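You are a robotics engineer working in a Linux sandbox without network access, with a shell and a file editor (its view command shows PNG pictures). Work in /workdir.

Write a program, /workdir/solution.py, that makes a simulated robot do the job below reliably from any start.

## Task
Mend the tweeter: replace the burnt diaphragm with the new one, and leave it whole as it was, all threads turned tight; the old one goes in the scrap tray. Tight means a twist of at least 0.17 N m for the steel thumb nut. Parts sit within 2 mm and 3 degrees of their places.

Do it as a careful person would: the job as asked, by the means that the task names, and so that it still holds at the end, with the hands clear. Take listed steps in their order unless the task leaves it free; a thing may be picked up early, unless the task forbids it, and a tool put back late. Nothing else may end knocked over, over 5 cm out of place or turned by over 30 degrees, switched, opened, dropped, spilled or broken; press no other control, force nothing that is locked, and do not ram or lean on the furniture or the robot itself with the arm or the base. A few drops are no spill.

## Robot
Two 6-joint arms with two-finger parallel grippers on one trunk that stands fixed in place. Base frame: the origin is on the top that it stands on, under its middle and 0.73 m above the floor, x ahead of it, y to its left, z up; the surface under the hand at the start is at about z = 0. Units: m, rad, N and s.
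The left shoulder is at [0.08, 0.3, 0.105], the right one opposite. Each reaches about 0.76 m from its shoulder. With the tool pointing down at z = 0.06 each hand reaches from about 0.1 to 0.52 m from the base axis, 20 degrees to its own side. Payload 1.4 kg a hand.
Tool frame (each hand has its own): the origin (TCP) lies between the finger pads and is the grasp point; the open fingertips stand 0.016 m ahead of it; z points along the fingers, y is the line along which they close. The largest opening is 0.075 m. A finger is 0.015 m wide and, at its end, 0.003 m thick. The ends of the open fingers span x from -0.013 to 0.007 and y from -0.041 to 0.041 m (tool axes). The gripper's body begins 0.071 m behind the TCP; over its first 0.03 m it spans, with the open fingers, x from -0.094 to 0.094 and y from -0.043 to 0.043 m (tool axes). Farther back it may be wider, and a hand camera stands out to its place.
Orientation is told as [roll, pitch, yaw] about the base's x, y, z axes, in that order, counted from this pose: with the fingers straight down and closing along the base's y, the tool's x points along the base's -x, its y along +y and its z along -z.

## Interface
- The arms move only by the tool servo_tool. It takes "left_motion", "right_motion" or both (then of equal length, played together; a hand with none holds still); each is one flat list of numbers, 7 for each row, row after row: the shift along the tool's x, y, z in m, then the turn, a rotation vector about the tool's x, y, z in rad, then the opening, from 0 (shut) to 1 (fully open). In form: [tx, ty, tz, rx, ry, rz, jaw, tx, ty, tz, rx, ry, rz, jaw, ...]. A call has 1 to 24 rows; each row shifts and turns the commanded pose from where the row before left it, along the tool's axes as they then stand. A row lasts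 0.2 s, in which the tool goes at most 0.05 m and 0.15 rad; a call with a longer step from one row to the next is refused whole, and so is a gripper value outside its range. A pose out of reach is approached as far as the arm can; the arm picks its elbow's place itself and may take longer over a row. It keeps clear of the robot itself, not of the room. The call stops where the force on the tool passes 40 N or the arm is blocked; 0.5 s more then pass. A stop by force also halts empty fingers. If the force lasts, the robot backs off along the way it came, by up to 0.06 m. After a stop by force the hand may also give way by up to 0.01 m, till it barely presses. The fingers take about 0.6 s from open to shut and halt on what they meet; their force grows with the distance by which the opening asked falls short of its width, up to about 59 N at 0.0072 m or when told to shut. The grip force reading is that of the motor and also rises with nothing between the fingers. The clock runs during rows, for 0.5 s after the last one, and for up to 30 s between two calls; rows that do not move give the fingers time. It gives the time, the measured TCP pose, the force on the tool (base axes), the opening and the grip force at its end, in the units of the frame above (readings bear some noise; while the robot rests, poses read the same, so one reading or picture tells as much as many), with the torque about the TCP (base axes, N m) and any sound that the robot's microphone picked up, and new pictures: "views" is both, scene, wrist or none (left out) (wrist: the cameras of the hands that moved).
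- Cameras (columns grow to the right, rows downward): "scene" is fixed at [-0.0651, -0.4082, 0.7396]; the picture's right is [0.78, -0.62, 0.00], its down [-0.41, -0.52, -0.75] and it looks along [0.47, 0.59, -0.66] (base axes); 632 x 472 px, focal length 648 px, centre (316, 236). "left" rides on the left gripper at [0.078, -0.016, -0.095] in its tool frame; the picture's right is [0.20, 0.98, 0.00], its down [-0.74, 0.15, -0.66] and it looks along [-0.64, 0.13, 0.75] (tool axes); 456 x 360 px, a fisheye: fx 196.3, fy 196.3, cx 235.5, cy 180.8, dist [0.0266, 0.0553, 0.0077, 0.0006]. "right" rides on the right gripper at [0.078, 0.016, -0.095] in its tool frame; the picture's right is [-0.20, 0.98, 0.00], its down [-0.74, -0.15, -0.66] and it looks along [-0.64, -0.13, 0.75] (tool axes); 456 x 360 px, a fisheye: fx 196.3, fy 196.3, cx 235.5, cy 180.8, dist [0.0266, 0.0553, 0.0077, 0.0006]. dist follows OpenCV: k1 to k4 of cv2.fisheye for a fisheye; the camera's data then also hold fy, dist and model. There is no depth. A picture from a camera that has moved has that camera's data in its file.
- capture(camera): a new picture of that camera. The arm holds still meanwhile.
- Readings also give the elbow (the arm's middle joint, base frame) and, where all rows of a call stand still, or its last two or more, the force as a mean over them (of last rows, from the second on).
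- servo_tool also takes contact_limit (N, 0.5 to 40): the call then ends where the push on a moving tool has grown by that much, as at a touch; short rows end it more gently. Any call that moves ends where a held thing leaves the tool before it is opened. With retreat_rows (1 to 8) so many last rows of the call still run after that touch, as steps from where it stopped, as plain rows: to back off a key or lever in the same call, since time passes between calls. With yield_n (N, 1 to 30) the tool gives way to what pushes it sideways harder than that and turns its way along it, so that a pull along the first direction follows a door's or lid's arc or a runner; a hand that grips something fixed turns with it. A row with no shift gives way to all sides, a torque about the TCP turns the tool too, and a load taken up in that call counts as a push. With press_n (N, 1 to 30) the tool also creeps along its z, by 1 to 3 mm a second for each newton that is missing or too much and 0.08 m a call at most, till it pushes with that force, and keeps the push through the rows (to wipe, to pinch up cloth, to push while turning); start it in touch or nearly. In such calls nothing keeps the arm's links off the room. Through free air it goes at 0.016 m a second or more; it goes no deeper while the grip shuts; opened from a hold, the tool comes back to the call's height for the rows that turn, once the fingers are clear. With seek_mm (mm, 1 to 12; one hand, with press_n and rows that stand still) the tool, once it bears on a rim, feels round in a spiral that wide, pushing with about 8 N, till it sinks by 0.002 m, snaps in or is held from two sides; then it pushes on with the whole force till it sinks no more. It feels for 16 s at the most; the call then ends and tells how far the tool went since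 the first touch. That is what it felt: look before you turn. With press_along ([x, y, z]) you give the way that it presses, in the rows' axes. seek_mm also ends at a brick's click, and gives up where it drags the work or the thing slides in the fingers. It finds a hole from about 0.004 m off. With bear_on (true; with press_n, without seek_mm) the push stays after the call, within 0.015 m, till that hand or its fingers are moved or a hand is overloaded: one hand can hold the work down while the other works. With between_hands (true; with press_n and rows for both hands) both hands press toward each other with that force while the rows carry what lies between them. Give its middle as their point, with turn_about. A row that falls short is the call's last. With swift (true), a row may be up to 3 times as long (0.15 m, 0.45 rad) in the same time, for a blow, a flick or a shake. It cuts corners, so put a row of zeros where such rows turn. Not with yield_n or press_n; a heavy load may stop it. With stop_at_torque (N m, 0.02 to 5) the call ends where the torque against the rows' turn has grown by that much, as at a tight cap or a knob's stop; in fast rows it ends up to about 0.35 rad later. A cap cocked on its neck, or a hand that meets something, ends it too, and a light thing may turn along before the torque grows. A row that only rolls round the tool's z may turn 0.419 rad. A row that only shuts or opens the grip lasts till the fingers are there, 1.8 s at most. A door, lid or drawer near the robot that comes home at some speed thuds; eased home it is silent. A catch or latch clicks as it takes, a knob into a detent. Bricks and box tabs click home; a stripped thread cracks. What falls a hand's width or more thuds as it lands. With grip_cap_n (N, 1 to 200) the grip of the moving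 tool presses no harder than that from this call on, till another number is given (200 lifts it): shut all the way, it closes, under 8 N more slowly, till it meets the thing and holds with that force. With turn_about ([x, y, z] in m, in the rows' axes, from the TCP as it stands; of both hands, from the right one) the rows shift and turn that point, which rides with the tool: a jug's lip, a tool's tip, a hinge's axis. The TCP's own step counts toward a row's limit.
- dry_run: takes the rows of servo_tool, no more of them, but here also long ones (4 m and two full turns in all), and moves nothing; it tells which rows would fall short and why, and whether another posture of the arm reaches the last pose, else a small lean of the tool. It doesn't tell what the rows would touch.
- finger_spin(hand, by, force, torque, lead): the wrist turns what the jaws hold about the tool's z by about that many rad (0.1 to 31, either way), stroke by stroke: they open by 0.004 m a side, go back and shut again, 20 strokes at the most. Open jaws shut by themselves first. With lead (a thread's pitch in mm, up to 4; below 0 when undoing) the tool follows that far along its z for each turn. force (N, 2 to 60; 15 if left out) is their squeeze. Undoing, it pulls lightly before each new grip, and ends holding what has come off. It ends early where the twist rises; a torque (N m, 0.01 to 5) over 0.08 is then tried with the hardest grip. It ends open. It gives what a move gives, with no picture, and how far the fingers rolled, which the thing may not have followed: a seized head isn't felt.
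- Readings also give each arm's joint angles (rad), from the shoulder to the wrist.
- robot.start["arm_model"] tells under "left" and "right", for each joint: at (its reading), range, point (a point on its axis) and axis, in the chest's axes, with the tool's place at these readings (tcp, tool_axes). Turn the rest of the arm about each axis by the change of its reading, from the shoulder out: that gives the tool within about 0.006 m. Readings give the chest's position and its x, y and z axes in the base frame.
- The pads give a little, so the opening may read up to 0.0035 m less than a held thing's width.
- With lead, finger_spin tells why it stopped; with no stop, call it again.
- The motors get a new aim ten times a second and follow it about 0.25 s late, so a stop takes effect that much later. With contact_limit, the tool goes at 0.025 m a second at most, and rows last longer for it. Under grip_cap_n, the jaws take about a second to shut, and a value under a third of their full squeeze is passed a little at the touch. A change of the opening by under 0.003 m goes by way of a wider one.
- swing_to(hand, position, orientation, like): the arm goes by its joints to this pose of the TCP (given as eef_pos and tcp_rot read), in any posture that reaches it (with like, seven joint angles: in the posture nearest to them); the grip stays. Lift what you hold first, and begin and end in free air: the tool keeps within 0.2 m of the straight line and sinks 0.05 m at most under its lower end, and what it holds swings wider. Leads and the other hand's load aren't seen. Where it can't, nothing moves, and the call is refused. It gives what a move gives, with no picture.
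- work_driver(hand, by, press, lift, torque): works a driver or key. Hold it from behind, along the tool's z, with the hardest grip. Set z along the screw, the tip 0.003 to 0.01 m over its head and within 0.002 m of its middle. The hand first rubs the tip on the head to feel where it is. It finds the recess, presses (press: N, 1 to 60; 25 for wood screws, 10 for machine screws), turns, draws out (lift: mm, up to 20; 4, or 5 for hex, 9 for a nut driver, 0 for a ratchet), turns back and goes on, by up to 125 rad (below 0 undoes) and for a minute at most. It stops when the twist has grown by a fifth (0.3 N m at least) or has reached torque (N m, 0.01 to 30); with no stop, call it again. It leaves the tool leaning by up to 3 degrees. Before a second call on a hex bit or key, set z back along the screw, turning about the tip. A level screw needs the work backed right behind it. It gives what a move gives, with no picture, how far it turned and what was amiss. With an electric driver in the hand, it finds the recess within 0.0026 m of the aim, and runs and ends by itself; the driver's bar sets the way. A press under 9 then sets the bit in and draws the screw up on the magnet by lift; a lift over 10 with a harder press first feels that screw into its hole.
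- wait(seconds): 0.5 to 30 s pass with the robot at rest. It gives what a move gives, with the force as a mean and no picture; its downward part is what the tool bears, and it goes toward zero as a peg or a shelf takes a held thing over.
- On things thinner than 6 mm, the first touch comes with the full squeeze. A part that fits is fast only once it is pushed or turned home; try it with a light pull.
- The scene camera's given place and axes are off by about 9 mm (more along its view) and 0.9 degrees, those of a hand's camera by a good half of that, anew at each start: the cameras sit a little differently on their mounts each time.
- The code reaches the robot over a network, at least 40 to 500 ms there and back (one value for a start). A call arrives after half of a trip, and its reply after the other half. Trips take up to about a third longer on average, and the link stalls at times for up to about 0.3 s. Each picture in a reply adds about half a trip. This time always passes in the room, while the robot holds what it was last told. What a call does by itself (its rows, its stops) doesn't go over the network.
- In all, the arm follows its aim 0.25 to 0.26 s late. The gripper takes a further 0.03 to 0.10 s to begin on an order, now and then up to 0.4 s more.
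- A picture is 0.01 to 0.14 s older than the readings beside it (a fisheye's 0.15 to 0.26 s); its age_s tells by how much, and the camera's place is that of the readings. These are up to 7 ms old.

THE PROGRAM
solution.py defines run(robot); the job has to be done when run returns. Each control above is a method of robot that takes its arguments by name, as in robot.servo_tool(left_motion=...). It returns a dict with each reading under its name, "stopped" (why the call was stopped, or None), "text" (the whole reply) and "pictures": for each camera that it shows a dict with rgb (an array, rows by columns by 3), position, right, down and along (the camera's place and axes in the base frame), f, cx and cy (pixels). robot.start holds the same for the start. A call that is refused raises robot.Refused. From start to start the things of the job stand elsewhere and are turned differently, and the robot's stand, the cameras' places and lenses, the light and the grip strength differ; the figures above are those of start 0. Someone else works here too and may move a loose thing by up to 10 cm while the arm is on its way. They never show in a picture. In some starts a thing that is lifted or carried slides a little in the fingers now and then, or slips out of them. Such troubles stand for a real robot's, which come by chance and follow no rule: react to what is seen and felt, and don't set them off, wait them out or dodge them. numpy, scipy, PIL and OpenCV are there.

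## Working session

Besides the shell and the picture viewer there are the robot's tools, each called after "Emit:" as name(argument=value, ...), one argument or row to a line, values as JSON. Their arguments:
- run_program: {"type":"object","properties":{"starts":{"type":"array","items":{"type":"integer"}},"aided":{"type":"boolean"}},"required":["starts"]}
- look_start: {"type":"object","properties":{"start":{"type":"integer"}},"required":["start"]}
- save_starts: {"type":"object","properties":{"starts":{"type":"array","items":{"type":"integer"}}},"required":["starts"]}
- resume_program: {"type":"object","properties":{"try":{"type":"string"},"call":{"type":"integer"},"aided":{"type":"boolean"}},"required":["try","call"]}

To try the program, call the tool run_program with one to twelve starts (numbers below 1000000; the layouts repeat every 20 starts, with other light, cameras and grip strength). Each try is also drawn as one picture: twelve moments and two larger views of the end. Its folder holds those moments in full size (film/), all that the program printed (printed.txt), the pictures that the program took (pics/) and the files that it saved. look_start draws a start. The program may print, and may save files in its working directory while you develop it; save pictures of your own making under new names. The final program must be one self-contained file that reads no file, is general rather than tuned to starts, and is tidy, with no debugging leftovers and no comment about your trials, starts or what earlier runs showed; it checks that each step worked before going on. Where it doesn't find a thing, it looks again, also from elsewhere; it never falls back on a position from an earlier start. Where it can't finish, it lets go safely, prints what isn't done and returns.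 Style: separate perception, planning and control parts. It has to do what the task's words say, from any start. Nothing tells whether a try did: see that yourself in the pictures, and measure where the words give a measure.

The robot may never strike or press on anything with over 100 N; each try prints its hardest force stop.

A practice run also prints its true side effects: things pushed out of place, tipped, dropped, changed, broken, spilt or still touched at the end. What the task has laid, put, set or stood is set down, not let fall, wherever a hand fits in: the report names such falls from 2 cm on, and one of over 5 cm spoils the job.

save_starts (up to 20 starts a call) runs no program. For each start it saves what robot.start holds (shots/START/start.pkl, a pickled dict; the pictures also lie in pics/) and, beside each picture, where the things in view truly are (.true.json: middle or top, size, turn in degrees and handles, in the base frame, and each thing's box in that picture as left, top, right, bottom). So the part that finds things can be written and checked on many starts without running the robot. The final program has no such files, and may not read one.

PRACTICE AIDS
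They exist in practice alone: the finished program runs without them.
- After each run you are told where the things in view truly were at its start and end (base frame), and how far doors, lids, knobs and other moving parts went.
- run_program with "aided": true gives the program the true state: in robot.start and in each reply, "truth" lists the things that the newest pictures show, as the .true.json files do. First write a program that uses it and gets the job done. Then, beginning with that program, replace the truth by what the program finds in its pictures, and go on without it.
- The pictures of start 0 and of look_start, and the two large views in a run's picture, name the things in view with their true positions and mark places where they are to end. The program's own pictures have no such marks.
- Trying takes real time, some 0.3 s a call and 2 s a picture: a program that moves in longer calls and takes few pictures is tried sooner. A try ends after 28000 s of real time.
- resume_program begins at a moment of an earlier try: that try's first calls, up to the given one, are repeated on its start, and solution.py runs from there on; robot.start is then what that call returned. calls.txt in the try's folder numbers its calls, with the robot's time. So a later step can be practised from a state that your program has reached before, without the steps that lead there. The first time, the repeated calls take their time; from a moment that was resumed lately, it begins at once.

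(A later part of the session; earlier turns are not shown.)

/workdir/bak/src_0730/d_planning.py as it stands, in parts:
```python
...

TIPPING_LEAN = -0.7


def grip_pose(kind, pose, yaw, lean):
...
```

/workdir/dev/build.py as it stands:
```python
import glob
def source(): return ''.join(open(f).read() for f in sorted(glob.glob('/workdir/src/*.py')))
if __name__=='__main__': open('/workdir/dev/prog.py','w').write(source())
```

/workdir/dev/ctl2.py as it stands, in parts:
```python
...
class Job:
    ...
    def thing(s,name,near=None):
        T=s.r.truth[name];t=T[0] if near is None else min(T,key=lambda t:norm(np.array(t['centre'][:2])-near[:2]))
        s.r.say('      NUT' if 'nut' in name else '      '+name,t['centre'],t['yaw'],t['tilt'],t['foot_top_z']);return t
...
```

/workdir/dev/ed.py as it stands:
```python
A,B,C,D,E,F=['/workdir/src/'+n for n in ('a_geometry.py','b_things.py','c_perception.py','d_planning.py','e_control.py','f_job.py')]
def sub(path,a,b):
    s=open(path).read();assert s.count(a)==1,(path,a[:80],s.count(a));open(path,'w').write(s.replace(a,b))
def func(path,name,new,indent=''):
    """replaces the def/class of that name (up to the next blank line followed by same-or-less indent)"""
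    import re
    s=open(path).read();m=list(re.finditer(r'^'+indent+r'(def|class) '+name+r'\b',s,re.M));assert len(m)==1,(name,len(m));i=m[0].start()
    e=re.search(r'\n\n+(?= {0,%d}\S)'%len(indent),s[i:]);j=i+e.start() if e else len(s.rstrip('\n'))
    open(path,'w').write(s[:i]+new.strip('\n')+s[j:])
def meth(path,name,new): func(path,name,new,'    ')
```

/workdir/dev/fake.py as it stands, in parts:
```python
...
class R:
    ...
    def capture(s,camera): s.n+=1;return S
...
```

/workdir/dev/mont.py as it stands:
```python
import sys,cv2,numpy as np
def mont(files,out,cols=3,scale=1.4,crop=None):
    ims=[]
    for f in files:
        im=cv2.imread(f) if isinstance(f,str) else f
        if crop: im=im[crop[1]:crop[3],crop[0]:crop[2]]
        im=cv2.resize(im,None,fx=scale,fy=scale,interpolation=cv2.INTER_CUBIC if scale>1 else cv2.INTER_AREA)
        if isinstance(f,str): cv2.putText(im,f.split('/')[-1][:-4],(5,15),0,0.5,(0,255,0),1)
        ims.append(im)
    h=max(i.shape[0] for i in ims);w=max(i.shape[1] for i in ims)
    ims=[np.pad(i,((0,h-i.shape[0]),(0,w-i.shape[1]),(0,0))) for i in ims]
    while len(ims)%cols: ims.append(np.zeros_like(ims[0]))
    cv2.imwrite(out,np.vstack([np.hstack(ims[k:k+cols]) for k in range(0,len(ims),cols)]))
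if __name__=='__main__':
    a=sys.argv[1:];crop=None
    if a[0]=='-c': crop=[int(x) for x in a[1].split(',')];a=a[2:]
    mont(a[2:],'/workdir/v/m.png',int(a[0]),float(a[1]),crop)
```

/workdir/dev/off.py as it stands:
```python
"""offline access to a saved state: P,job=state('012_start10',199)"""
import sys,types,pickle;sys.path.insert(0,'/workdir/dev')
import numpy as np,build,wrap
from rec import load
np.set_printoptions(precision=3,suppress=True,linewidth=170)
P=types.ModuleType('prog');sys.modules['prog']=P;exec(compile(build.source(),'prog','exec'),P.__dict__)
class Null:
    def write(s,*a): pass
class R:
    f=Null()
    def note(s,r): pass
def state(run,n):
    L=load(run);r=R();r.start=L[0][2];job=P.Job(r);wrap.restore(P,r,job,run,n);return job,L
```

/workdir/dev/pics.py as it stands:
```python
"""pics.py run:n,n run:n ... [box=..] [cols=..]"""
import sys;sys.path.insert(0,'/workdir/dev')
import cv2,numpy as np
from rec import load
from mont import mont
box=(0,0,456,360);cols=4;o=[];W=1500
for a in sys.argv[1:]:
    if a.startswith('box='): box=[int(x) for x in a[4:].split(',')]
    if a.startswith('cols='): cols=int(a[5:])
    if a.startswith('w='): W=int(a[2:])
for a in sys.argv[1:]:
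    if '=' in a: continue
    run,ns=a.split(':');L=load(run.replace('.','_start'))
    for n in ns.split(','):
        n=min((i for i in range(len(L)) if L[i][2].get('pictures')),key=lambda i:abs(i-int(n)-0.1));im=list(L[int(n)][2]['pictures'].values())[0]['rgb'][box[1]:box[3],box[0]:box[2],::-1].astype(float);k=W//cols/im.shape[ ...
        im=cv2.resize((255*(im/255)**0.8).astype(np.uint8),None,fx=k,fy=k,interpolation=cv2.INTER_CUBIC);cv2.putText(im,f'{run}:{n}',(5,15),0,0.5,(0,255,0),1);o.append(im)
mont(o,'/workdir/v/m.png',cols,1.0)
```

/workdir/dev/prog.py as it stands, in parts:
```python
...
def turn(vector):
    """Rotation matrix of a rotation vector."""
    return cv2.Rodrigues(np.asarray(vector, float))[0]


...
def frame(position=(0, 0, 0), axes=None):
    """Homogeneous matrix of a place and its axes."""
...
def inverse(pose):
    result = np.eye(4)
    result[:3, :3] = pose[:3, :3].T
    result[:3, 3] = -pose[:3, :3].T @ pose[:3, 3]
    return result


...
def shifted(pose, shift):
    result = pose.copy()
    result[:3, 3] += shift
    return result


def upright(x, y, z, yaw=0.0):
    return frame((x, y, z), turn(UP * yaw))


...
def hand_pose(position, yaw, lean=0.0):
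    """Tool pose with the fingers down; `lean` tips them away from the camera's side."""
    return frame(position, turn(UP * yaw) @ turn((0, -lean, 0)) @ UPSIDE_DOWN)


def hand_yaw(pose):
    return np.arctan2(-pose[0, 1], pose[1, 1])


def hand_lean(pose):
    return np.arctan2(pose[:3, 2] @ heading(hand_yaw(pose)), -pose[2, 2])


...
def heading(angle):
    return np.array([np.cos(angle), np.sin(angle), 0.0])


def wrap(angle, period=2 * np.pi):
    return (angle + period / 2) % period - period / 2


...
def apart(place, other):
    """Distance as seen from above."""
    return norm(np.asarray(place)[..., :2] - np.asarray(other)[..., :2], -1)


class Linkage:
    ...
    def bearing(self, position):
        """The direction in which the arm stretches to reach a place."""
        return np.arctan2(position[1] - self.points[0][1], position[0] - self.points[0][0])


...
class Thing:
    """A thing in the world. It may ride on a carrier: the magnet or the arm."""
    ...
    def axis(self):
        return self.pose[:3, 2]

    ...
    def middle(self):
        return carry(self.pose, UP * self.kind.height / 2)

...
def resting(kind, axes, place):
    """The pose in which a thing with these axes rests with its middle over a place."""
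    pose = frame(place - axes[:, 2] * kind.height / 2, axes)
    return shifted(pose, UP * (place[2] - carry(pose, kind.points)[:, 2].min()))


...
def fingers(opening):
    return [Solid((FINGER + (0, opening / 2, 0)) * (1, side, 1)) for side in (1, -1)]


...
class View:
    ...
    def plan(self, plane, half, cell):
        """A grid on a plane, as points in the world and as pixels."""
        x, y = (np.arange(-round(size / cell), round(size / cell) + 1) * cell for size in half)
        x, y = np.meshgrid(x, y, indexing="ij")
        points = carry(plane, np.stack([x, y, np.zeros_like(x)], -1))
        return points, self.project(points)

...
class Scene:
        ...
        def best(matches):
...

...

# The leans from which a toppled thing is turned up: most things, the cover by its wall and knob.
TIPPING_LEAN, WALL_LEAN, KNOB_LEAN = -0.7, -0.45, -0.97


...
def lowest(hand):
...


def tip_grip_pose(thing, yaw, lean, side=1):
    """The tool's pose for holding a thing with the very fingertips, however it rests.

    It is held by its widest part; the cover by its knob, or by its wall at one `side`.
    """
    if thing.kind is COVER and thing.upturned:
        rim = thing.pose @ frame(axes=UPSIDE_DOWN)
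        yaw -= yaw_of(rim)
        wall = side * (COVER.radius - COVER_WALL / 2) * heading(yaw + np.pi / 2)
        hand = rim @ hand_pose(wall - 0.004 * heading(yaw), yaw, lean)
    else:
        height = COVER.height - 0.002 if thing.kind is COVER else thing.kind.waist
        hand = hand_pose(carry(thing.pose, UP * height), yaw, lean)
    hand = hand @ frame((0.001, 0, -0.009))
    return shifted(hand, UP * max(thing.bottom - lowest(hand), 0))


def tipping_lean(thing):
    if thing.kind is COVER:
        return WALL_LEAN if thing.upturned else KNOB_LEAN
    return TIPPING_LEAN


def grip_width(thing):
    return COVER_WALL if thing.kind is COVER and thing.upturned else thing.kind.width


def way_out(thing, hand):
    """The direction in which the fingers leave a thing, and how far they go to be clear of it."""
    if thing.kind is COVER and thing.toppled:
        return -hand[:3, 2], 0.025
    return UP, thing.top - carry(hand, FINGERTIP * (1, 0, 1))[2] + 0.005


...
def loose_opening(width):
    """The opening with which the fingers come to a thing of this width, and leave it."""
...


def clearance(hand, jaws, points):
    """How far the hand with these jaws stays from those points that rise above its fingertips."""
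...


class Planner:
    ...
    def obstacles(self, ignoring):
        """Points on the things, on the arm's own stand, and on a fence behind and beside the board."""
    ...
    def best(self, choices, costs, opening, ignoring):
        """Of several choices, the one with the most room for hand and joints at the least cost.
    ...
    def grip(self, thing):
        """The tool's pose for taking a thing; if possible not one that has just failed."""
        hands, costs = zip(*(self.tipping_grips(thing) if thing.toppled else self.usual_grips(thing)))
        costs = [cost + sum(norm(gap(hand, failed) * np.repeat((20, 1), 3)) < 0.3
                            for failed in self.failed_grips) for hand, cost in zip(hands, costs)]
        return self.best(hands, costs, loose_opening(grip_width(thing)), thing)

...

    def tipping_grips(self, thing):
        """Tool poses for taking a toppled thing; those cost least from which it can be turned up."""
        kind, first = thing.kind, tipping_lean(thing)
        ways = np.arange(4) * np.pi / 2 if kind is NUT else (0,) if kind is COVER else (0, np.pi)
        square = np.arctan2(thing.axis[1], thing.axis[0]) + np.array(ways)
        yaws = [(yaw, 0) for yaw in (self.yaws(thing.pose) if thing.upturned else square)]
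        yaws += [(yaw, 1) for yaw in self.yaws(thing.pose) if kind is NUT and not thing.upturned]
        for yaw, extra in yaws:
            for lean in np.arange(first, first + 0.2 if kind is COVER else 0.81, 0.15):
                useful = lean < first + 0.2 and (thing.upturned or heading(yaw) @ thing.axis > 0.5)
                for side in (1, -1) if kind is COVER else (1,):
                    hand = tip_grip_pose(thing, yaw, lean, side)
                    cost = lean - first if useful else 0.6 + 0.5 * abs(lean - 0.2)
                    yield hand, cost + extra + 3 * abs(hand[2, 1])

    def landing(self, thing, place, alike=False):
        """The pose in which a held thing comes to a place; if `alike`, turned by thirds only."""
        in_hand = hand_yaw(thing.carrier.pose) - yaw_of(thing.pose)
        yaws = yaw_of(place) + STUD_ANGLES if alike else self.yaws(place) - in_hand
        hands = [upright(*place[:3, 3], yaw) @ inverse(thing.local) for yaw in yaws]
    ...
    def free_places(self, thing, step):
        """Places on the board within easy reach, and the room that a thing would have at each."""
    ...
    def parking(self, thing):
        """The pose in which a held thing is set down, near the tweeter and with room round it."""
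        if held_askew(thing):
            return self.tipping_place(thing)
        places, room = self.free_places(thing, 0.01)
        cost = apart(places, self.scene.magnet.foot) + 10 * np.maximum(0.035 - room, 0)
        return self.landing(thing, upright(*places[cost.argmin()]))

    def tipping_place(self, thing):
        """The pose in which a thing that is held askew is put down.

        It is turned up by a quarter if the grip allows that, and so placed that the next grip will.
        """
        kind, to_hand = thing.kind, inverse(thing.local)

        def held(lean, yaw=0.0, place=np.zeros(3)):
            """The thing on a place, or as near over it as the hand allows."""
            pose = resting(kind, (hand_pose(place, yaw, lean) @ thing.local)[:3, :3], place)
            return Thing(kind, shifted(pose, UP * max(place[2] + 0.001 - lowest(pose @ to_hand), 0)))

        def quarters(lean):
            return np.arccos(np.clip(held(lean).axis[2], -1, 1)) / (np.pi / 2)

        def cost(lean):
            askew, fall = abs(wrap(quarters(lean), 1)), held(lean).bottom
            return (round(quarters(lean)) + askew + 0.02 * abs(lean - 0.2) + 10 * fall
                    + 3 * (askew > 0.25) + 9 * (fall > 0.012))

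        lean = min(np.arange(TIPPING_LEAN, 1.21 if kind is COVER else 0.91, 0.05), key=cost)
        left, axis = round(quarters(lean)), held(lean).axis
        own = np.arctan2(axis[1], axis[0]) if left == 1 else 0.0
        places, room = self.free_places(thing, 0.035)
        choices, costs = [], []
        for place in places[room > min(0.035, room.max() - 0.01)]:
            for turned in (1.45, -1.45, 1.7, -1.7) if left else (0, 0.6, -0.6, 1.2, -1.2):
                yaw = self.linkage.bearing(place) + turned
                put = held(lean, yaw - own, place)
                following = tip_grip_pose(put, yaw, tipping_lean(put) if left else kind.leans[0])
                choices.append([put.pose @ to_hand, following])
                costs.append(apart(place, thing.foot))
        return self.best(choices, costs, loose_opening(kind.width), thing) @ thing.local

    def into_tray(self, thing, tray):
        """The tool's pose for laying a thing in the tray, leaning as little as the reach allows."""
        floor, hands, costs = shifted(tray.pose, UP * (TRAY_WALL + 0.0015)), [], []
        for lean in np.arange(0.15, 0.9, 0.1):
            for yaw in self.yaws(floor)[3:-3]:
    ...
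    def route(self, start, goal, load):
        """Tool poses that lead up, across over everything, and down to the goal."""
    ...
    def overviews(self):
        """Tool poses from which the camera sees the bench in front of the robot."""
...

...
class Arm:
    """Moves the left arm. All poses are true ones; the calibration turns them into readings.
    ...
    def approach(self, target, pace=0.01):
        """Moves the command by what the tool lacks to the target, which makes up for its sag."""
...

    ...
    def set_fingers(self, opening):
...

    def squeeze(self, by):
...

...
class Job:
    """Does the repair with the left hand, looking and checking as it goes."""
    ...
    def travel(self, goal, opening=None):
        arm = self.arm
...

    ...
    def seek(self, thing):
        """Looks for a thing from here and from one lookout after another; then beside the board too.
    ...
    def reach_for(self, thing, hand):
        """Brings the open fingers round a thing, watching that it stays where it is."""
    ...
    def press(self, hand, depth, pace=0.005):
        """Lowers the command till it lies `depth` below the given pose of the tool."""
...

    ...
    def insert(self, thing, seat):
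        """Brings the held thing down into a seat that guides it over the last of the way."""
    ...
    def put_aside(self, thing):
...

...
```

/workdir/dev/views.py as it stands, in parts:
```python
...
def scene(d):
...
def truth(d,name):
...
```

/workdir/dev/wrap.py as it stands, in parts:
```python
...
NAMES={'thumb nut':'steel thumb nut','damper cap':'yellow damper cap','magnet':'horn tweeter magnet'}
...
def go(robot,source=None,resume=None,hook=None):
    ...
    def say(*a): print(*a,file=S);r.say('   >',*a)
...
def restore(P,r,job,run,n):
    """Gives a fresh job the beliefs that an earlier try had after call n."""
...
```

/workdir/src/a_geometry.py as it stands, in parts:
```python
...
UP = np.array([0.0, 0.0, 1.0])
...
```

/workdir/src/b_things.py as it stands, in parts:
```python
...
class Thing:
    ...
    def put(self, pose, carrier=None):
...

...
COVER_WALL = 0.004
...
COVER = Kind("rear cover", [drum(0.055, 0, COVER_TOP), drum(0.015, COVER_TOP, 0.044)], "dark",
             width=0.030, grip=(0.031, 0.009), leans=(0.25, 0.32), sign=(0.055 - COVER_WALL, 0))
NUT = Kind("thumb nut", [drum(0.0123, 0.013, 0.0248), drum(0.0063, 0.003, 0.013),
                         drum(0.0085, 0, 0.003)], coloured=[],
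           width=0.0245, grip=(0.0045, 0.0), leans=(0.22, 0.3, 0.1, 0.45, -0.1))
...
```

```bash
cd /workdir && python3 - <<'E'
import sys;sys.path.insert(0,'/workdir/dev')
from ed import *
sub(D,"""# The leans from which a toppled thing is turned up: most things, the cover by its wall and knob.
TIPPING_LEAN, WALL_LEAN, KNOB_LEAN = -0.7, -0.45, -0.97
""","""TIPPING_LEAN = -0.7
WALL_LEAN = -0.45
""")
s=open(D).read();i=s.index("def tipping_lean(");j=s.index("def grip_width(");open(D,'w').write(s[:i]+s[j:])
func(D,'grip_width','''
def by_wall(thing):
    """Whether the thing has to be taken by its wall, as the cover when it lies open."""
    return thing.kind is COVER and thing.upturned


def grip_width(thing):
    return COVER_WALL if by_wall(thing) else thing.kind.width
''')
sub(D,"""    if thing.kind is COVER and thing.upturned:
        rim""","""    if by_wall(thing):
        rim""")
sub(D,"kind, first = thing.kind, tipping_lean(thing)","kind, first = thing.kind, WALL_LEAN if by_wall(thing) else TIPPING_LEAN")
sub(D,"""            for lean in np.arange(first, first + 0.2 if kind is COVER else 0.81, 0.15):
                useful = lean < first + 0.2 and (thing.upturned or heading(yaw) @ thing.axis > 0.5)
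                for side in (1, -1) if kind is COVER else (1,):
                    hand = tip_grip_pose(thing, yaw, lean, side)
                    cost = lean - first if useful else 0.6 + 0.5 * abs(lean - 0.2)
""","""            for lean in np.arange(first, -0.1 if kind is COVER else 0.81, 0.15):
                useful = lean < first + 0.2 and (thing.upturned or heading(yaw) @ thing.axis > 0.5)
                for side in (1, -1) if by_wall(thing) else (1,):
                    hand = tip_grip_pose(thing, yaw, lean, side)
                    cost = 3 * (lean - first) if useful else 1 + 0.5 * abs(lean - 0.2)
""")
sub(D,"tipping_lean(put) if left else kind.leans[0])","first if left else kind.leans[0])")
sub(D,"""        places, room = self.free_places(thing, 0.035)
""","""        first = WALL_LEAN if by_wall(held(lean)) else TIPPING_LEAN
        places, room = self.free_places(thing, 0.028)
""")
sub(D,"for turned in (1.45, -1.45, 1.7, -1.7) if left","for turned in (1.2, -1.2, 1.4, -1.4) if left")
sub(D,"places[room > min(0.035, room.max() - 0.01)]","places[room > min(0.025, room.max() - 0.01)]")
E
cat > dev/t_tip.py <<'E'
import sys,time;sys.path.insert(0,'/workdir/dev')
from off import *
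def show(pl,h,t,op):
    return '(%3.0f,%3.0f) y%5.2f l%5.2f c%3.0f r%2.0f'%(*(h[:2,3]*1000),P.hand_yaw(h),P.hand_lean(h),1000*P.clearance(h,P.fingers(op),pl.obstacles(t)),100*pl.room(h))
def chain(job,t):
    pl=job.planner;a=job.arm
    for i in range(4):
        t0=time.time();h=pl.grip(t);o=show(pl,h,t,P.loose_opening(P.grip_width(t)));a.pose=h;t.put(t.pose,a)
        p=pl.parking(t);h2=p@P.inverse(t.local);R=pl.route(P.shifted(h,P.UP*0.014),P.shifted(h2,P.UP*0.015),t);t.put(p)
        print('    ',o,'->',show(pl,h2,t,P.loose_opening(t.kind.width)),'az%5.2f fall%2.0f'%(t.axis[2],1000*t.bottom-11),'route r%2.0f n%d'%(100*min(pl.room(x) for x in R),len(R)),'%.1fs'%(time.time()-t0))
        if t.axis[2]>0.9: break
        ax=t.axis;t.put(P.resting(t.kind,P.UPSIDE_DOWN if t.upturned else P.turn(P.UP*np.arctan2(ax[1],ax[0]))@P.turn((0,np.pi/2,0)),np.r_[t.middle[:2],0.011]))
for k,i,tilt in ((P.COVER,0,0),(P.COVER,0,0.3),(P.CAP,1,0),(P.NUT,3,0)):
  for place in ((0.3,0.2),(0.27,-0.04),(0.45,0.22)):
    job,L=state('017_start93',166);t=job.scene.things[i];assert t.kind is k
    for o in job.scene.things:
        if o is not t and o.carrier is None and P.apart(o.foot,place)<o.kind.radius+k.radius: o.put(P.upright(0.5,-0.25,0.011))
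    t.put(P.resting(k,P.turn((tilt,0,0))@P.UPSIDE_DOWN,np.r_[place,0.011]));t.lost=False;print(k.name,tilt,place);
    try: chain(job,t)
    except P.Trouble as e: print('   TROUBLE',e)
E
python3 dev/t_tip.py
```

```text
rear cover 0 (0.3, 0.2)
   TROUBLE its place is out of reach
rear cover 0 (0.27, -0.04)
   TROUBLE its place is out of reach
rear cover 0 (0.45, 0.22)
   TROUBLE its place is out of reach
rear cover 0.3 (0.3, 0.2)
   TROUBLE its place is out of reach
rear cover 0.3 (0.27, -0.04)
   TROUBLE its place is out of reach
rear cover 0.3 (0.45, 0.22)
   TROUBLE its place is out of reach
damper cap 0 (0.3, 0.2)
     (298,201) y-0.51 l 0.20 c 12 r71 -> (254,172) y 0.83 l 0.20 c  8 r53 az-1.00 fall 1 route r29 n12 1.1s
     (253,175) y-0.51 l 0.20 c 13 r63 -> (254,172) y 0.83 l 0.20 c  8 r53 az-1.00 fall 1 route r29 n12 1.2s
     (253,175) y-0.51 l 0.20 c 13 r63 -> (254,172) y 0.83 l 0.20 c  8 r53 az-1.00 fall 1 route r29 n12 1.6s
     (253,175) y-0.51 l 0.20 c 13 r63 -> (254,172) y 0.83 l 0.20 c  8 r53 az-1.00 fall 1 route r29 n12 1.6s
damper cap 0 (0.27, -0.04)
     (269,-37) y-1.30 l 0.20 c 17 r64 -> (478,292) y-1.43 l 0.20 c  1 r42 az-1.00 fall 1 route r20 n15 1.4s
     (475,289) y 0.01 l 0.20 c 30 r62 -> (478,292) y-1.43 l 0.20 c  1 r42 az-1.00 fall 1 route r22 n13 0.8s
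     (475,289) y 0.01 l 0.20 c 30 r62 -> (478,292) y-1.43 l 0.20 c  1 r42 az-1.00 fall 1 route r22 n13 0.8s
     (475,289) y 0.01 l 0.20 c 30 r62 -> (478,292) y-1.43 l 0.20 c  1 r42 az-1.00 fall 1 route r22 n13 0.8s
damper cap 0 (0.45, 0.22)
     (447,221) y-0.25 l 0.20 c 41 r65 -> (422,263) y-1.51 l 0.20 c 26 r51 az-1.00 fall 1 route r29 n11 1.5s
     (422,256) y-1.56 l-0.55 c 13 r35 -> (389,164) y 1.05 l 0.90 c-11 r19 az-0.12 fall-0 route r 1 n31 2.3s
     (394,173) y 1.05 l 0.20 c 22 r47 -> (450,263) y-1.50 l 0.20 c 26 r41 az 0.00 fall 0 route r12 n21 1.2s
     (451,255) y-1.50 l-0.70 c 13 r13 -> (472,285) y 0.57 l 0.80 c 18 r80 az 1.00 fall 5 route r 2 n28 1.9s
thumb nut 0 (0.3, 0.2)
     (303,203) y 0.80 l-0.55 c 10 r29 -> (235,155) y 0.54 l 0.85 c 21 r18 az-0.17 fall 3 route r 1 n14 2.3s
     (250,164) y 0.54 l-0.70 c  9 r23 -> (238, 52) y-0.95 l 0.85 c 23 r29 az 1.00 fall 0 route r 1 n24 2.9s
thumb nut 0 (0.27, -0.04)
     (269,-37) y-1.30 l 0.20 c 16 r64 -> (242,161) y-2.06 l 0.20 c 15 r53 az-1.00 fall 1 route r22 n9 1.7s
     (237,155) y-2.34 l-0.70 c 17 r44 -> (243,164) y-2.06 l 0.80 c -8 r 4 az-0.07 fall 0 route r-0 n15 1.6s
     (235,148) y-2.06 l-0.70 c 12 r30 -> (238, 52) y-0.95 l 0.85 c 23 r29 az 1.00 fall-0 route r 2 n22 1.6s
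thumb nut 0 (0.45, 0.22)
     (447,221) y-0.25 l 0.20 c 41 r65 -> (435,276) y-1.47 l 0.20 c 16 r49 az-1.00 fall 1 route r28 n11 1.5s
     (434,268) y-1.82 l-0.70 c 10 r56 -> (320,156) y 0.71 l 0.80 c 12 r47 az-0.07 fall 0 route r 3 n31 2.3s
     (333,167) y 0.71 l-0.70 c  9 r14 -> (345,159) y 0.15 l 0.85 c 15 r45 az 1.00 fall-0 route r 2 n18 2.3s
```

```bash
cd /workdir && python3 - <<'E'
import sys;sys.path.insert(0,'/workdir/dev')
from ed import *
sub(D,"""TIPPING_LEAN = -0.7
WALL_LEAN = -0.45


""","")
sub(D,'''def way_out(''','''def tipping_leans(thing):
    """The leans from which the hand can turn a toppled thing up by a quarter, the best first."""
    if thing.kind is NUT:
        return -0.7, -0.55, -0.4
    if thing.upturned:
        return (-0.45,) if by_wall(thing) else (-0.7,)
    return -0.7, -0.4, -0.1


def way_out(''')
meth(D,'tipping_grips','''
    def tipping_grips(self, thing):
        """Tool poses for taking a toppled thing; those cost least from which it can be turned up."""
        kind, along = thing.kind, np.arctan2(thing.axis[1], thing.axis[0])
        turning = [(lean, 0.3 * rank) for rank, lean in enumerate(tipping_leans(thing))]
        moving = [(lean, 2 + 0.5 * abs(lean - 0.2)) for lean in (-0.1, 0.2, 0.5, 0.8)]
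        if thing.upturned:
            yaws = [(yaw, turning + moving) for yaw in self.yaws(thing.pose)]
        elif kind is NUT:
            yaws = [(along, turning)] + [(along + i * np.pi / 2, moving) for i in range(4)]
            yaws += [(yaw, [(lean, cost + 1) for lean, cost in moving]) for yaw in self.yaws(thing.pose)]
        else:
            yaws = [(along, turning)] + [(along, moving), (along + np.pi, moving)][:2 * (kind is not COVER)]
        for yaw, leans in yaws:
            for lean, cost in leans:
                for side in (1, -1) if by_wall(thing) else (1,):
                    hand = tip_grip_pose(thing, yaw, lean, side)
                    yield hand, cost + 3 * abs(hand[2, 1])
''')
meth(D,'tipping_place','''
    def tipping_place(self, thing):
        """The pose in which a thing that is held askew is put down.

        It is turned up by a quarter if the grip allows that, and so placed that the next grip will.
        """
        kind, to_hand = thing.kind, inverse(thing.local)

        def held(lean, yaw=0.0, place=np.zeros(3)):
            """The thing on a place, or as near over it as the hand allows."""
            pose = resting(kind, (hand_pose(place, yaw, lean) @ thing.local)[:3, :3], place)
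            return Thing(kind, shifted(pose, UP * max(place[2] + 0.001 - lowest(pose @ to_hand), 0)))

        def quarters(lean):
            return np.arccos(np.clip(held(lean).axis[2], -1, 1)) / (np.pi / 2)

        def cost(lean):
            left, askew, fall = round(quarters(lean)), abs(wrap(quarters(lean), 1)), held(lean).bottom
            unsure = askew > (0.25 if kind is NUT else 0.08 if left == 1 else 0.45)
            return left + askew + 0.02 * abs(lean - 0.2) + 20 * fall + 3 * unsure + 9 * (fall > 0.012)

        lean = min(np.arange(-0.7, 1.21 if kind is COVER else 0.91, 0.05), key=cost)
        left, axis = round(quarters(lean)), held(lean).axis
        own = np.arctan2(axis[1], axis[0]) if left == 1 else 0.0
        # The farther back the next grip leans, the more the wrist needs the hand turned aside.
        sequels = [(0.05 + 0.4 * left - 1.15 * back, back, 0.3 * rank)
                   for rank, back in enumerate(tipping_leans(held(lean)))]
        if not left:
            sequels = [(aside, kind.leans[0], 0) for aside in (0.3, 0.9, 1.5)]
        choices, costs = [], []
        for place, room in zip(*self.free_places(thing, 0.03)):
            for aside, next_lean, extra in sequels if room > 0.01 else []:
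                for yaw in self.linkage.bearing(place) + np.array([aside, -aside]):
                    put = held(lean, yaw - own, place)
                    choices.append([put.pose @ to_hand, tip_grip_pose(put, yaw, next_lean)])
                    costs.append(extra + apart(place, thing.foot) + 20 * max(0.035 - room, 0))
        return self.best(choices, costs, loose_opening(kind.width), thing) @ thing.local
''')
E
python3 dev/t_tip.py
```

```text
rear cover 0 (0.3, 0.2)
     (249,214) y-1.82 l-0.45 c 67 r28 -> (267,174) y 0.28 l 1.10 c 27 r41 az-0.02 fall 0 route r 1 n29 1.9s
     (301,239) y 0.28 l-0.10 c 68 r29 -> (280,232) y 0.61 l 1.15 c 32 r35 az 0.95 fall 0 route r 2 n14 0.6s
rear cover 0 (0.27, -0.04)
     (231, -4) y 0.80 l-0.45 c 14 r48 -> (345,350) y 0.64 l 1.10 c  5 r20 az-0.02 fall-0 route r 2 n15 2.1s
     (417,337) y 0.64 l-0.10 c-30 r17 -> (280,262) y 0.74 l 1.15 c 27 r35 az 0.95 fall-0 route r 5 n12 0.5s
rear cover 0 (0.45, 0.22)
     (399,234) y-1.82 l-0.45 c 26 r39 -> (337,204) y 0.44 l 1.10 c 48 r40 az-0.02 fall 0 route r 1 n30 1.5s
     (360,273) y 0.44 l-0.10 c 32 r26 -> (310,263) y 0.76 l 1.15 c 49 r36 az 0.95 fall 0 route r 2 n14 0.7s
rear cover 0.3 (0.3, 0.2)
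     (351,178) y 1.33 l-0.16 c 58 r35 -> (267,174) y 0.28 l 1.10 c 27 r41 az-0.02 fall 0 route r 2 n19 0.9s
     (301,239) y 0.28 l-0.10 c 68 r29 -> (280,232) y 0.61 l 1.15 c 32 r35 az 0.95 fall 0 route r 2 n14 0.5s
rear cover 0.3 (0.27, -0.04)
     (231,-14) y 0.82 l-0.24 c 13 r19 -> (345,350) y 0.64 l 1.10 c  5 r20 az-0.02 fall 0 route r 1 n15 2.8s
     (417,337) y 0.64 l-0.10 c-30 r17 -> (280,262) y 0.74 l 1.15 c 27 r35 az 0.95 fall 0 route r 5 n12 0.6s
rear cover 0.3 (0.45, 0.22)
     (503,211) y 1.58 l-0.15 c 37 r27 -> (337,204) y 0.44 l 1.10 c 48 r40 az-0.02 fall-0 route r 2 n20 1.1s
     (360,273) y 0.44 l-0.10 c 32 r26 -> (310,263) y 0.76 l 1.15 c 49 r36 az 0.95 fall-0 route r 2 n14 0.6s
damper cap 0 (0.3, 0.2)
     (298,201) y-0.51 l 0.20 c 12 r71 -> (256,208) y-2.10 l 0.20 c 26 r39 az-1.00 fall 1 route r22 n14 0.9s
     (251,202) y-2.34 l-0.70 c 16 r52 -> (243,200) y 0.46 l 0.85 c 21 r44 az-0.02 fall 0 route r14 n34 1.7s
     (257,207) y 0.46 l-0.40 c 14 r26 -> (249,203) y 0.45 l 0.80 c 20 r40 az 0.93 fall-0 route r 3 n11 1.1s
damper cap 0 (0.27, -0.04)
     (269,-37) y-1.30 l 0.20 c 17 r64 -> (404,301) y-1.66 l 0.20 c -9 r34 az-1.00 fall 1 route r23 n15 1.4s
     (401,298) y 0.01 l 0.20 c 27 r71 -> (404,301) y-1.66 l 0.20 c -9 r34 az-1.00 fall 1 route r25 n14 0.8s
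     (401,298) y 0.01 l 0.20 c 27 r71 -> (404,301) y-1.66 l 0.20 c -9 r34 az-1.00 fall 1 route r25 n14 1.0s
     (401,298) y 0.01 l 0.20 c 27 r71 -> (404,301) y-1.66 l 0.20 c -9 r34 az-1.00 fall 1 route r25 n14 0.9s
damper cap 0 (0.45, 0.22)
     (447,221) y-0.25 l 0.20 c 41 r65 -> (465,271) y-1.73 l 0.20 c 18 r35 az-1.00 fall 1 route r19 n13 0.6s
     (463,264) y-1.82 l-0.70 c 13 r52 -> (392,204) y 0.30 l 0.85 c  4 r54 az-0.02 fall-0 route r 2 n29 1.5s
     (405,208) y 0.30 l-0.10 c 45 r29 -> (398,178) y-0.04 l 0.85 c 13 r48 az 0.81 fall 0 route r 4 n12 1.2s
     (405,178) y-0.04 l-0.10 c 32 r26 -> (398,178) y-0.04 l 0.85 c 13 r48 az 0.81 fall-0 route r 3 n9 1.1s
thumb nut 0 (0.3, 0.2)
     (303,203) y 0.80 l-0.55 c 10 r29 -> (235,158) y 0.42 l 0.80 c 21 r40 az-0.22 fall 0 route r 1 n15 1.8s
     (251,165) y 0.42 l-0.70 c 12 r19 -> (233,159) y 0.24 l 0.85 c 21 r43 az 1.00 fall 0 route r 2 n15 2.2s
thumb nut 0 (0.27, -0.04)
     (269,-37) y-1.30 l 0.20 c 16 r64 -> (242,163) y-2.31 l 0.20 c 19 r42 az-1.00 fall 1 route r17 n10 3.1s
     (238,156) y-2.08 l-0.70 c 12 r33 -> (325,159) y 0.44 l 0.80 c 17 r58 az-0.07 fall-0 route r 1 n31 1.9s
     (339,166) y 0.44 l-0.40 c 14 r23 -> (325,159) y 0.43 l 0.85 c 18 r57 az 0.95 fall 0 route r 3 n12 1.3s
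thumb nut 0 (0.45, 0.22)
     (449,217) y-1.82 l-0.40 c 11 r45 -> (325,158) y 0.61 l 0.85 c 16 r62 az-0.32 fall 2 route r 1 n29 1.8s
     (339,168) y 0.61 l-0.55 c 17 r18 -> (325,159) y 0.43 l 0.85 c 18 r57 az 0.99 fall-0 route r 2 n14 1.6s
```

```bash
cd /workdir && python3 - <<'E'
import sys;sys.path.insert(0,'/workdir/dev')
from ed import *
sub(D,"""        sequels = [(0.05 + 0.4 * left - 1.15 * back, back, 0.3 * rank)
                   for rank, back in enumerate(tipping_leans(held(lean)))]
""","""        sequels = [(0.45 - 1.15 * back + more, back, 0.3 * rank)
                   for rank, back in enumerate(tipping_leans(held(lean))) for more in (0, 0.45)[:left]]
""")
E
python3 dev/build.py
cat > dev/res.sh <<'E'
#!/bin/bash
# res.sh RUN N [stop step] : writes a stub that goes on from a saved state
cat > /workdir/solution.py <<F
import sys; sys.path.insert(0,'/workdir/dev'); import wrap
def run(robot):
    def hook(P,r,say,err):
        P.Job.survey=lambda job: wrap.restore(P,r,job,'$1',$2)
        nxt=P.Job.next_step;n=[0]
        def next_step(s):
            due=nxt(s);n[0]+=1
            if due and (n[0]>${4:-14} or due[0].__name__=='${3:-none}' and n[0]>2): say('ENOUGH',due[0].__name__,due[1].kind.name);return None
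            return due
        P.Job.next_step=next_step
    wrap.go(robot,resume=('$1',0),hook=hook)
F
E
chmod +x dev/res.sh; for r in 017_start88 017_start91 016_start74 017_start89 017_start95 017_start90; do echo $r $(grep "DROP\|^!!" runs/$r/sum.txt | cut -c1-28 | head -9 | tr '\n' '|'); ls runs/$r/state*.pkl | sed 's/.*state//;s/.pkl//' | sort -n | tr '\n' ' '; echo; done; head -3 runs/017_start88/calls.txt; dev/res.sh 017_start91 293 screw_on
```

```text
017_start88 @126 DROP rear cover from d8|!! #126 rear cover: it slipp|!! #141 rear cover: the fing|!! #159 rear cover: the fing|!! #176 rear cover: the fing|!! #195 rear cover: the fing|!! #215 rear cover: the fing|!! #230 rear cover: the fing|!! #246 rear cover: the fing|
17 22 25 54 80 110 127 132 142 148 160 166 177 183 196 202 216 221 231 237 
017_start91 @185 DROP new diaphragm from|!! #185 new diaphragm: it sl|@229 DROP damper cap from d0|!! #229 damper cap: it slipp|@292 DROP rear cover from d2|!! #292 rear cover: it slipp|!! #309 rear cover: the fing|!! #326 rear cover: the fing|!! #344 rear cover: the fing|
17 22 25 54 80 112 132 149 170 186 191 216 230 235 252 254 279 293 298 310 315 327 332 345 350 360 365 376 381 392 397 
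016_start74 !! #182 new diaphragm: it ha|!! #250 rear cover: it slipp|!! #266 rear cover: the fing|!! #284 rear cover: the fing|!! #302 rear cover: the fing|!! #320 rear cover: the fing|!! #336 rear cover: the fing|!! #351 rear cover: the fing|!! #367 rear cover: the fing|
17 22 25 54 81 112 133 151 169 182 188 213 238 251 256 267 272 285 290 303 308 321 326 337 342 352 357 
017_start89 @152 DROP damper cap from d8|!! #152 damper cap: it slipp|!! #182 damper cap: the damp|!! #212 damper cap: the damp|!! #242 damper cap: the damp|!! #272 damper cap: the damp|!! #302 damper cap: the damp|!! #332 damper cap: the damp|!! #362 damper cap: the damp|
17 22 25 55 84 118 137 153 183 213 243 273 303 333 
017_start95 @203 DROP new diaphragm from|!! #203 new diaphragm: it sl|!! #229 new diaphragm: the n|!! #255 new diaphragm: the n|!! #281 new diaphragm: the n|!! #307 new diaphragm: the n|!! #332 new diaphragm: the n|!! #358 new diaphragm: the n|!! #384 new diaphragm: the n|
17 22 25 59 89 130 152 169 190 204 209 230 235 256 261 282 287 308 313 333 338 359 364 
017_start90 @171 DROP burnt diaphragm fr|!! #171 burnt diaphragm: it |!! #175 new diaphragm: the n|@195 DROP new diaphragm from|!! #195 new diaphragm: it sl|@260 DROP damper cap from d8|!! #260 damper cap: it slipp|@324 DROP rear cover from d1|!! #324 rear cover: it slipp|
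17 24 27 59 88 121 140 157 172 173 176 181 196 201 219 247 261 266 283 285 311 325 330 348 350 379 
1 2.2 s servo_tool
2 4.9 s servo_tool
3 5.1 s capture
```

```bash
cd /workdir && dev/res.sh 017_start88 127 put_in 6 && cat solution.py | head -5
```

```text
import sys; sys.path.insert(0,'/workdir/dev'); import wrap
def run(robot):
    def hook(P,r,say,err):
        P.Job.survey=lambda job: wrap.restore(P,r,job,'017_start88',127)
        nxt=P.Job.next_step;n=[0]
```

Emit:
resume_program(
  try="017_start88",
  call=127,
  aided=true,
)

```text
start 88: the program ran to its end; ended at 433 s after 60 calls; force stops 0; side effects: none; picture: runs/018_start88/film.png
truly, at the start (base frame, m): new diaphragm middle [0.282, 0.272, 0.02], turned 47.0 degrees; rear cover middle [0.367, 0.065, 0.069], turned -90.0 degrees; steel thumb nut middle [0.41, 0.065, 0.089], turned -90.0 degrees; steel thumb nut middle [0.346, 0.102, 0.089], turned -90.0 degrees; steel thumb nut middle [0.346, 0.028, 0.089], turned -90.0 degrees; scrap tray top [0.387, -0.145, 0.015], turned -90.0 degrees; scrap tray middle [0.387, -0.145, 0.023], turned -90.0 degrees; horn tweeter magnet middle [0.367, 0.065, 0.049], turned -90.0 degrees; repair board middle [0.357, 0.065, 0.006], turned -90.0 degrees; tweeter leaflet middle [0.641, 0.103, 0.133], turned -92.0 degrees; flight case left latch middle [0.488, -0.617, -0.015], turned to 0.0 degrees (shut 0.0, open 70.0); cable reeler crank middle [0.306, 0.68, 0.312], turned to 0.0 degrees (shut 0.0, open 360.0)
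truly, at the end (base frame, m): new diaphragm middle [0.282, 0.272, 0.02], turned 47.0 degrees; yellow damper cap middle [0.242, -0.055, 0.017], turned -150.0 degrees; rear cover middle [0.418, 0.285, 0.033], turned -175.0 degrees; steel thumb nut middle [0.429, 0.172, 0.024], turned -1.0 degrees; steel thumb nut middle [0.26, 0.021, 0.024], turned 156.0 degrees; steel thumb nut middle [0.267, 0.134, 0.024], turned -26.0 degrees; burnt diaphragm middle [0.389, -0.147, 0.024], turned -120.0 degrees; scrap tray top [0.387, -0.145, 0.015], turned -90.0 degrees; horn tweeter magnet middle [0.367, 0.065, 0.049], turned -90.0 degrees; scrap tray middle [0.387, -0.145, 0.023], turned -90.0 degrees; repair board middle [0.357, 0.065, 0.006], turned -90.0 degrees; flight case left latch middle [0.488, -0.617, -0.015], turned to 0.0 degrees (shut 0.0, open 70.0); tweeter leaflet middle [0.641, 0.103, 0.133], turned -92.0 degrees
truly, parts that move: flight case left latch turns from 0 (shut) to 70 (open) degrees: 0 at the start, 0 to 0 on the way, 0 at the end; cable reeler crank turns from 0 (shut) to 360 (open) degrees: 0 at the start, 0 to 0 on the way, 0 at the end
The tweeter is mended.
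```

```bash
cd /workdir && cut -c1-140 runs/018_start88/sum.txt | head -30; python3 dev/pics.py 018.88:130,132,134,136,140,145,149,151,153,155,159,164 cols=4 w=1600
```

```text
#128 WEAK b99/99 t18/73
#130 WEAK b114/114 t29/94
#132 WEAK b97/97 t30/78
#132 ident rear cover guess 383 80 25 1.06 axis 0.21 0.63 0.75 e[-0.4 1.5 0.3] z5 TILT42 dy-7.5
== #132 t347 put_aside rear cover at 372 90 48
#134 loc cover 1.18 d[-0.0 0.6] e[-0.4 2.3 0.4] z5 TILT42 dy-7.6 axis 0.21 0.63 0.75
#136 loc cover 1.19 d[-0.1 -0.5] e[-0.5 1.9 0.6] z5 TILT42 dy-7.8 axis 0.21 0.63 0.75
#140 loc cover 1.18 d[0.3 -0.1] e[-0.2 1.9 0.8] z5 TILT42 dy-7.7 axis 0.21 0.63 0.75
#144 loc cover 1.19 d[0.1 -0.1] e[-0.1 1.8 0.9] z5 TILT42 dy-7.7 axis 0.21 0.63 0.75
#145 taken o0.0291 g49.1 yaw1.34 lean-0.32 e[-0.2 1.7 0.5] z14 TILT41 dy-7.6
#147 WEAK b55/58 t10/24
#147 held 0.79 d[0.8 -0.2 0.1|0.2 -0.3 -0.0] e[0.5 0.8 0.6] z24 TILT2 dy-1.0
#148 press -1.1 1.6 0.3 e[0.4 -1.2 0.3] z11 dy-1.0
#151 loc cover 0.99 d[0.5 1.3] e[0.9 0.2 0.3] z11 dy-0.6
== #151 t380 put_aside damper cap at 371 50 59
#162 taken o0.0542 g29.0 yaw0.01 lean0.12 e[-0.6 0.5 -0.1] z70
#164 WEAK b68/71 t18/57
#164 held 0.97 d[-0.5 -0.1 -0.4|-0.7 -0.2 -0.0] e[0.3 -0.3 -1.0] z30
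#165 press 0.4 0.3 0.1 e[0.5 -0.3 -0.1] z11
#168 WEAK b55/57 t11/54
#168 loc cap 1.00 d[-0.2 0.6] e[0.3 0.4 -0.1] z11
== #168 t402 scrap burnt diaphragm at 371 50 47
#179 taken o0.0553 g23.3 yaw0.01 lean0.14 e[0.2 -0.3 0.8] z56
#181 loc tray 0.85 d[-0.2 1.4] e[-0.4 -0.1 -0.2] z11
#183 press 0.5 -0.9 2.6 e[-2.0 -0.2 1.4] z15 TILT9
#186 found burnt diaphragm 395 -162 24 0.00 e[-0.4 -0.5 -0.2] z15
ENOUGH put_in new diaphragm
!! #186 The tweeter is mended. 
END #187 t433 cpu19
```

View /workdir/v/m.png

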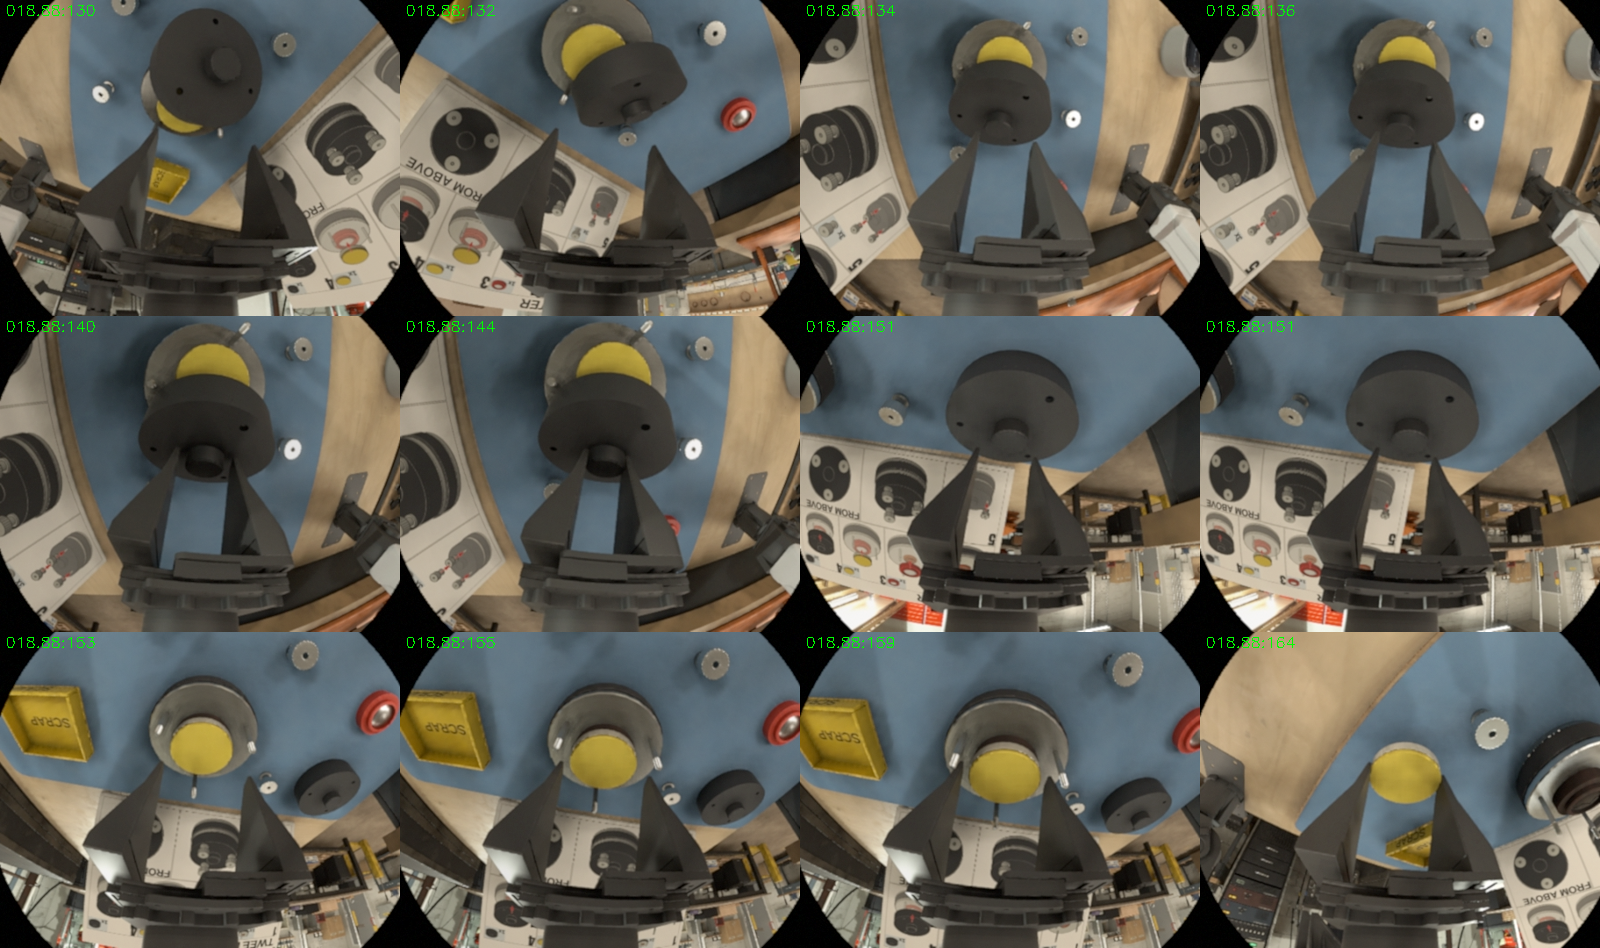

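```bash
cd /workdir && cat > dev/flips.py <<'E'
"""Development only: turns parts over before they are put in, to try the recovery."""
import os,numpy as np,wrap
from wrap import f
def make(plan,limit=2200,stop='screw_on'):
  def hook(P,r,say,err):
    st=int(os.getcwd().split('start')[-1]);left=list(plan(st));on_=P.Job.next_step;on=P.Arm.note
    def tilt(t):
        r.capture(camera='scene');return r.truth[wrap.NAMES.get(t.kind.name,t.kind.name)][0]['tilt']
    def twin(t):
        m=P.frame(P.UP*t.kind.height/2);return t.pose@m@P.frame(axes=P.UPSIDE_DOWN)@P.inverse(m)
    def flip(s,t):
        a,pl=s.arm,s.planner
        if t.kind is P.COVER:
            H=[P.tip_grip_pose(t,y,l) for l in (-0.7,-0.55) for y in pl.yaws(t.pose)];h=pl.best(H,np.repeat((0,0.3),len(H)//2),0.042,t)
            s.reach_for(t,h);a.squeeze(0.007);t.put(t.pose,a);a.load=t;a.approach(P.shifted(a.pose,P.UP*0.03))
            lean=P.hand_lean(h)+1.95;C=[];places,room=pl.free_places(t,0.03)
            for p in places[room>min(0.03,room.max()-0.01)]:
                for d in (-0.8,0.8):
                    q=P.resting(t.kind,(P.hand_pose(p,pl.linkage.bearing(p)+d,lean)@t.local)[:3,:3],p)@P.inverse(t.local);C.append(P.shifted(q,P.UP*max(0.014-P.lowest(q),0)))
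            h=pl.best(C,np.zeros(len(C)),0.075,t);s.travel(P.shifted(h,P.UP*0.02));s.press(h,0.0);a.load=None;t.put(t.pose);a.set_fingers(0.075)
            a.approach(P.shifted(a.pose,-0.06*a.pose[:3,2]+P.UP*0.02),pace=0.03);t.lost=True;s.travel(pl.overviews()[0])
        else:
            for i in range(4):
                t.put(twin(t));s.put_aside(t)
                if tilt(t)>150: break
                s.seek(t)
            t.put(P.upright(*t.middle[:2],0.011));t.lost=True
        say(f'@{r.n} FLIPPED',t.kind.name,tilt(t))
    def next_step(s):
        due=on_(s)
        if due and due[0].__name__==stop: say('ENOUGH');raise SystemExit
        if due and due[0].__name__=='put_in' and due[1].carrier is None and due[1].kind.name.split()[0] in left:
            left.remove(due[1].kind.name.split()[0]);say(f'@{r.n} flipping',due[1].kind.name)
            return (lambda t: flip(s,t)),due[1]
        return due
    P.Job.next_step=next_step
    def note(s,rep):
        on(s,rep)
        if rep.get('clock',0)>limit: say('TIME UP');raise SystemExit
    P.Arm.note=note
    run=P.run
    def guarded(robot):
        try: run(robot)
        except SystemExit: pass
    P.run=guarded
  return hook
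E
cat > solution.py <<'E'
import sys; sys.path.insert(0,'/workdir/dev'); import wrap, flips
def run(robot): wrap.go(robot,hook=flips.make(lambda st:['new','damper','rear'],1500))
E
```

```text
(no output)
```

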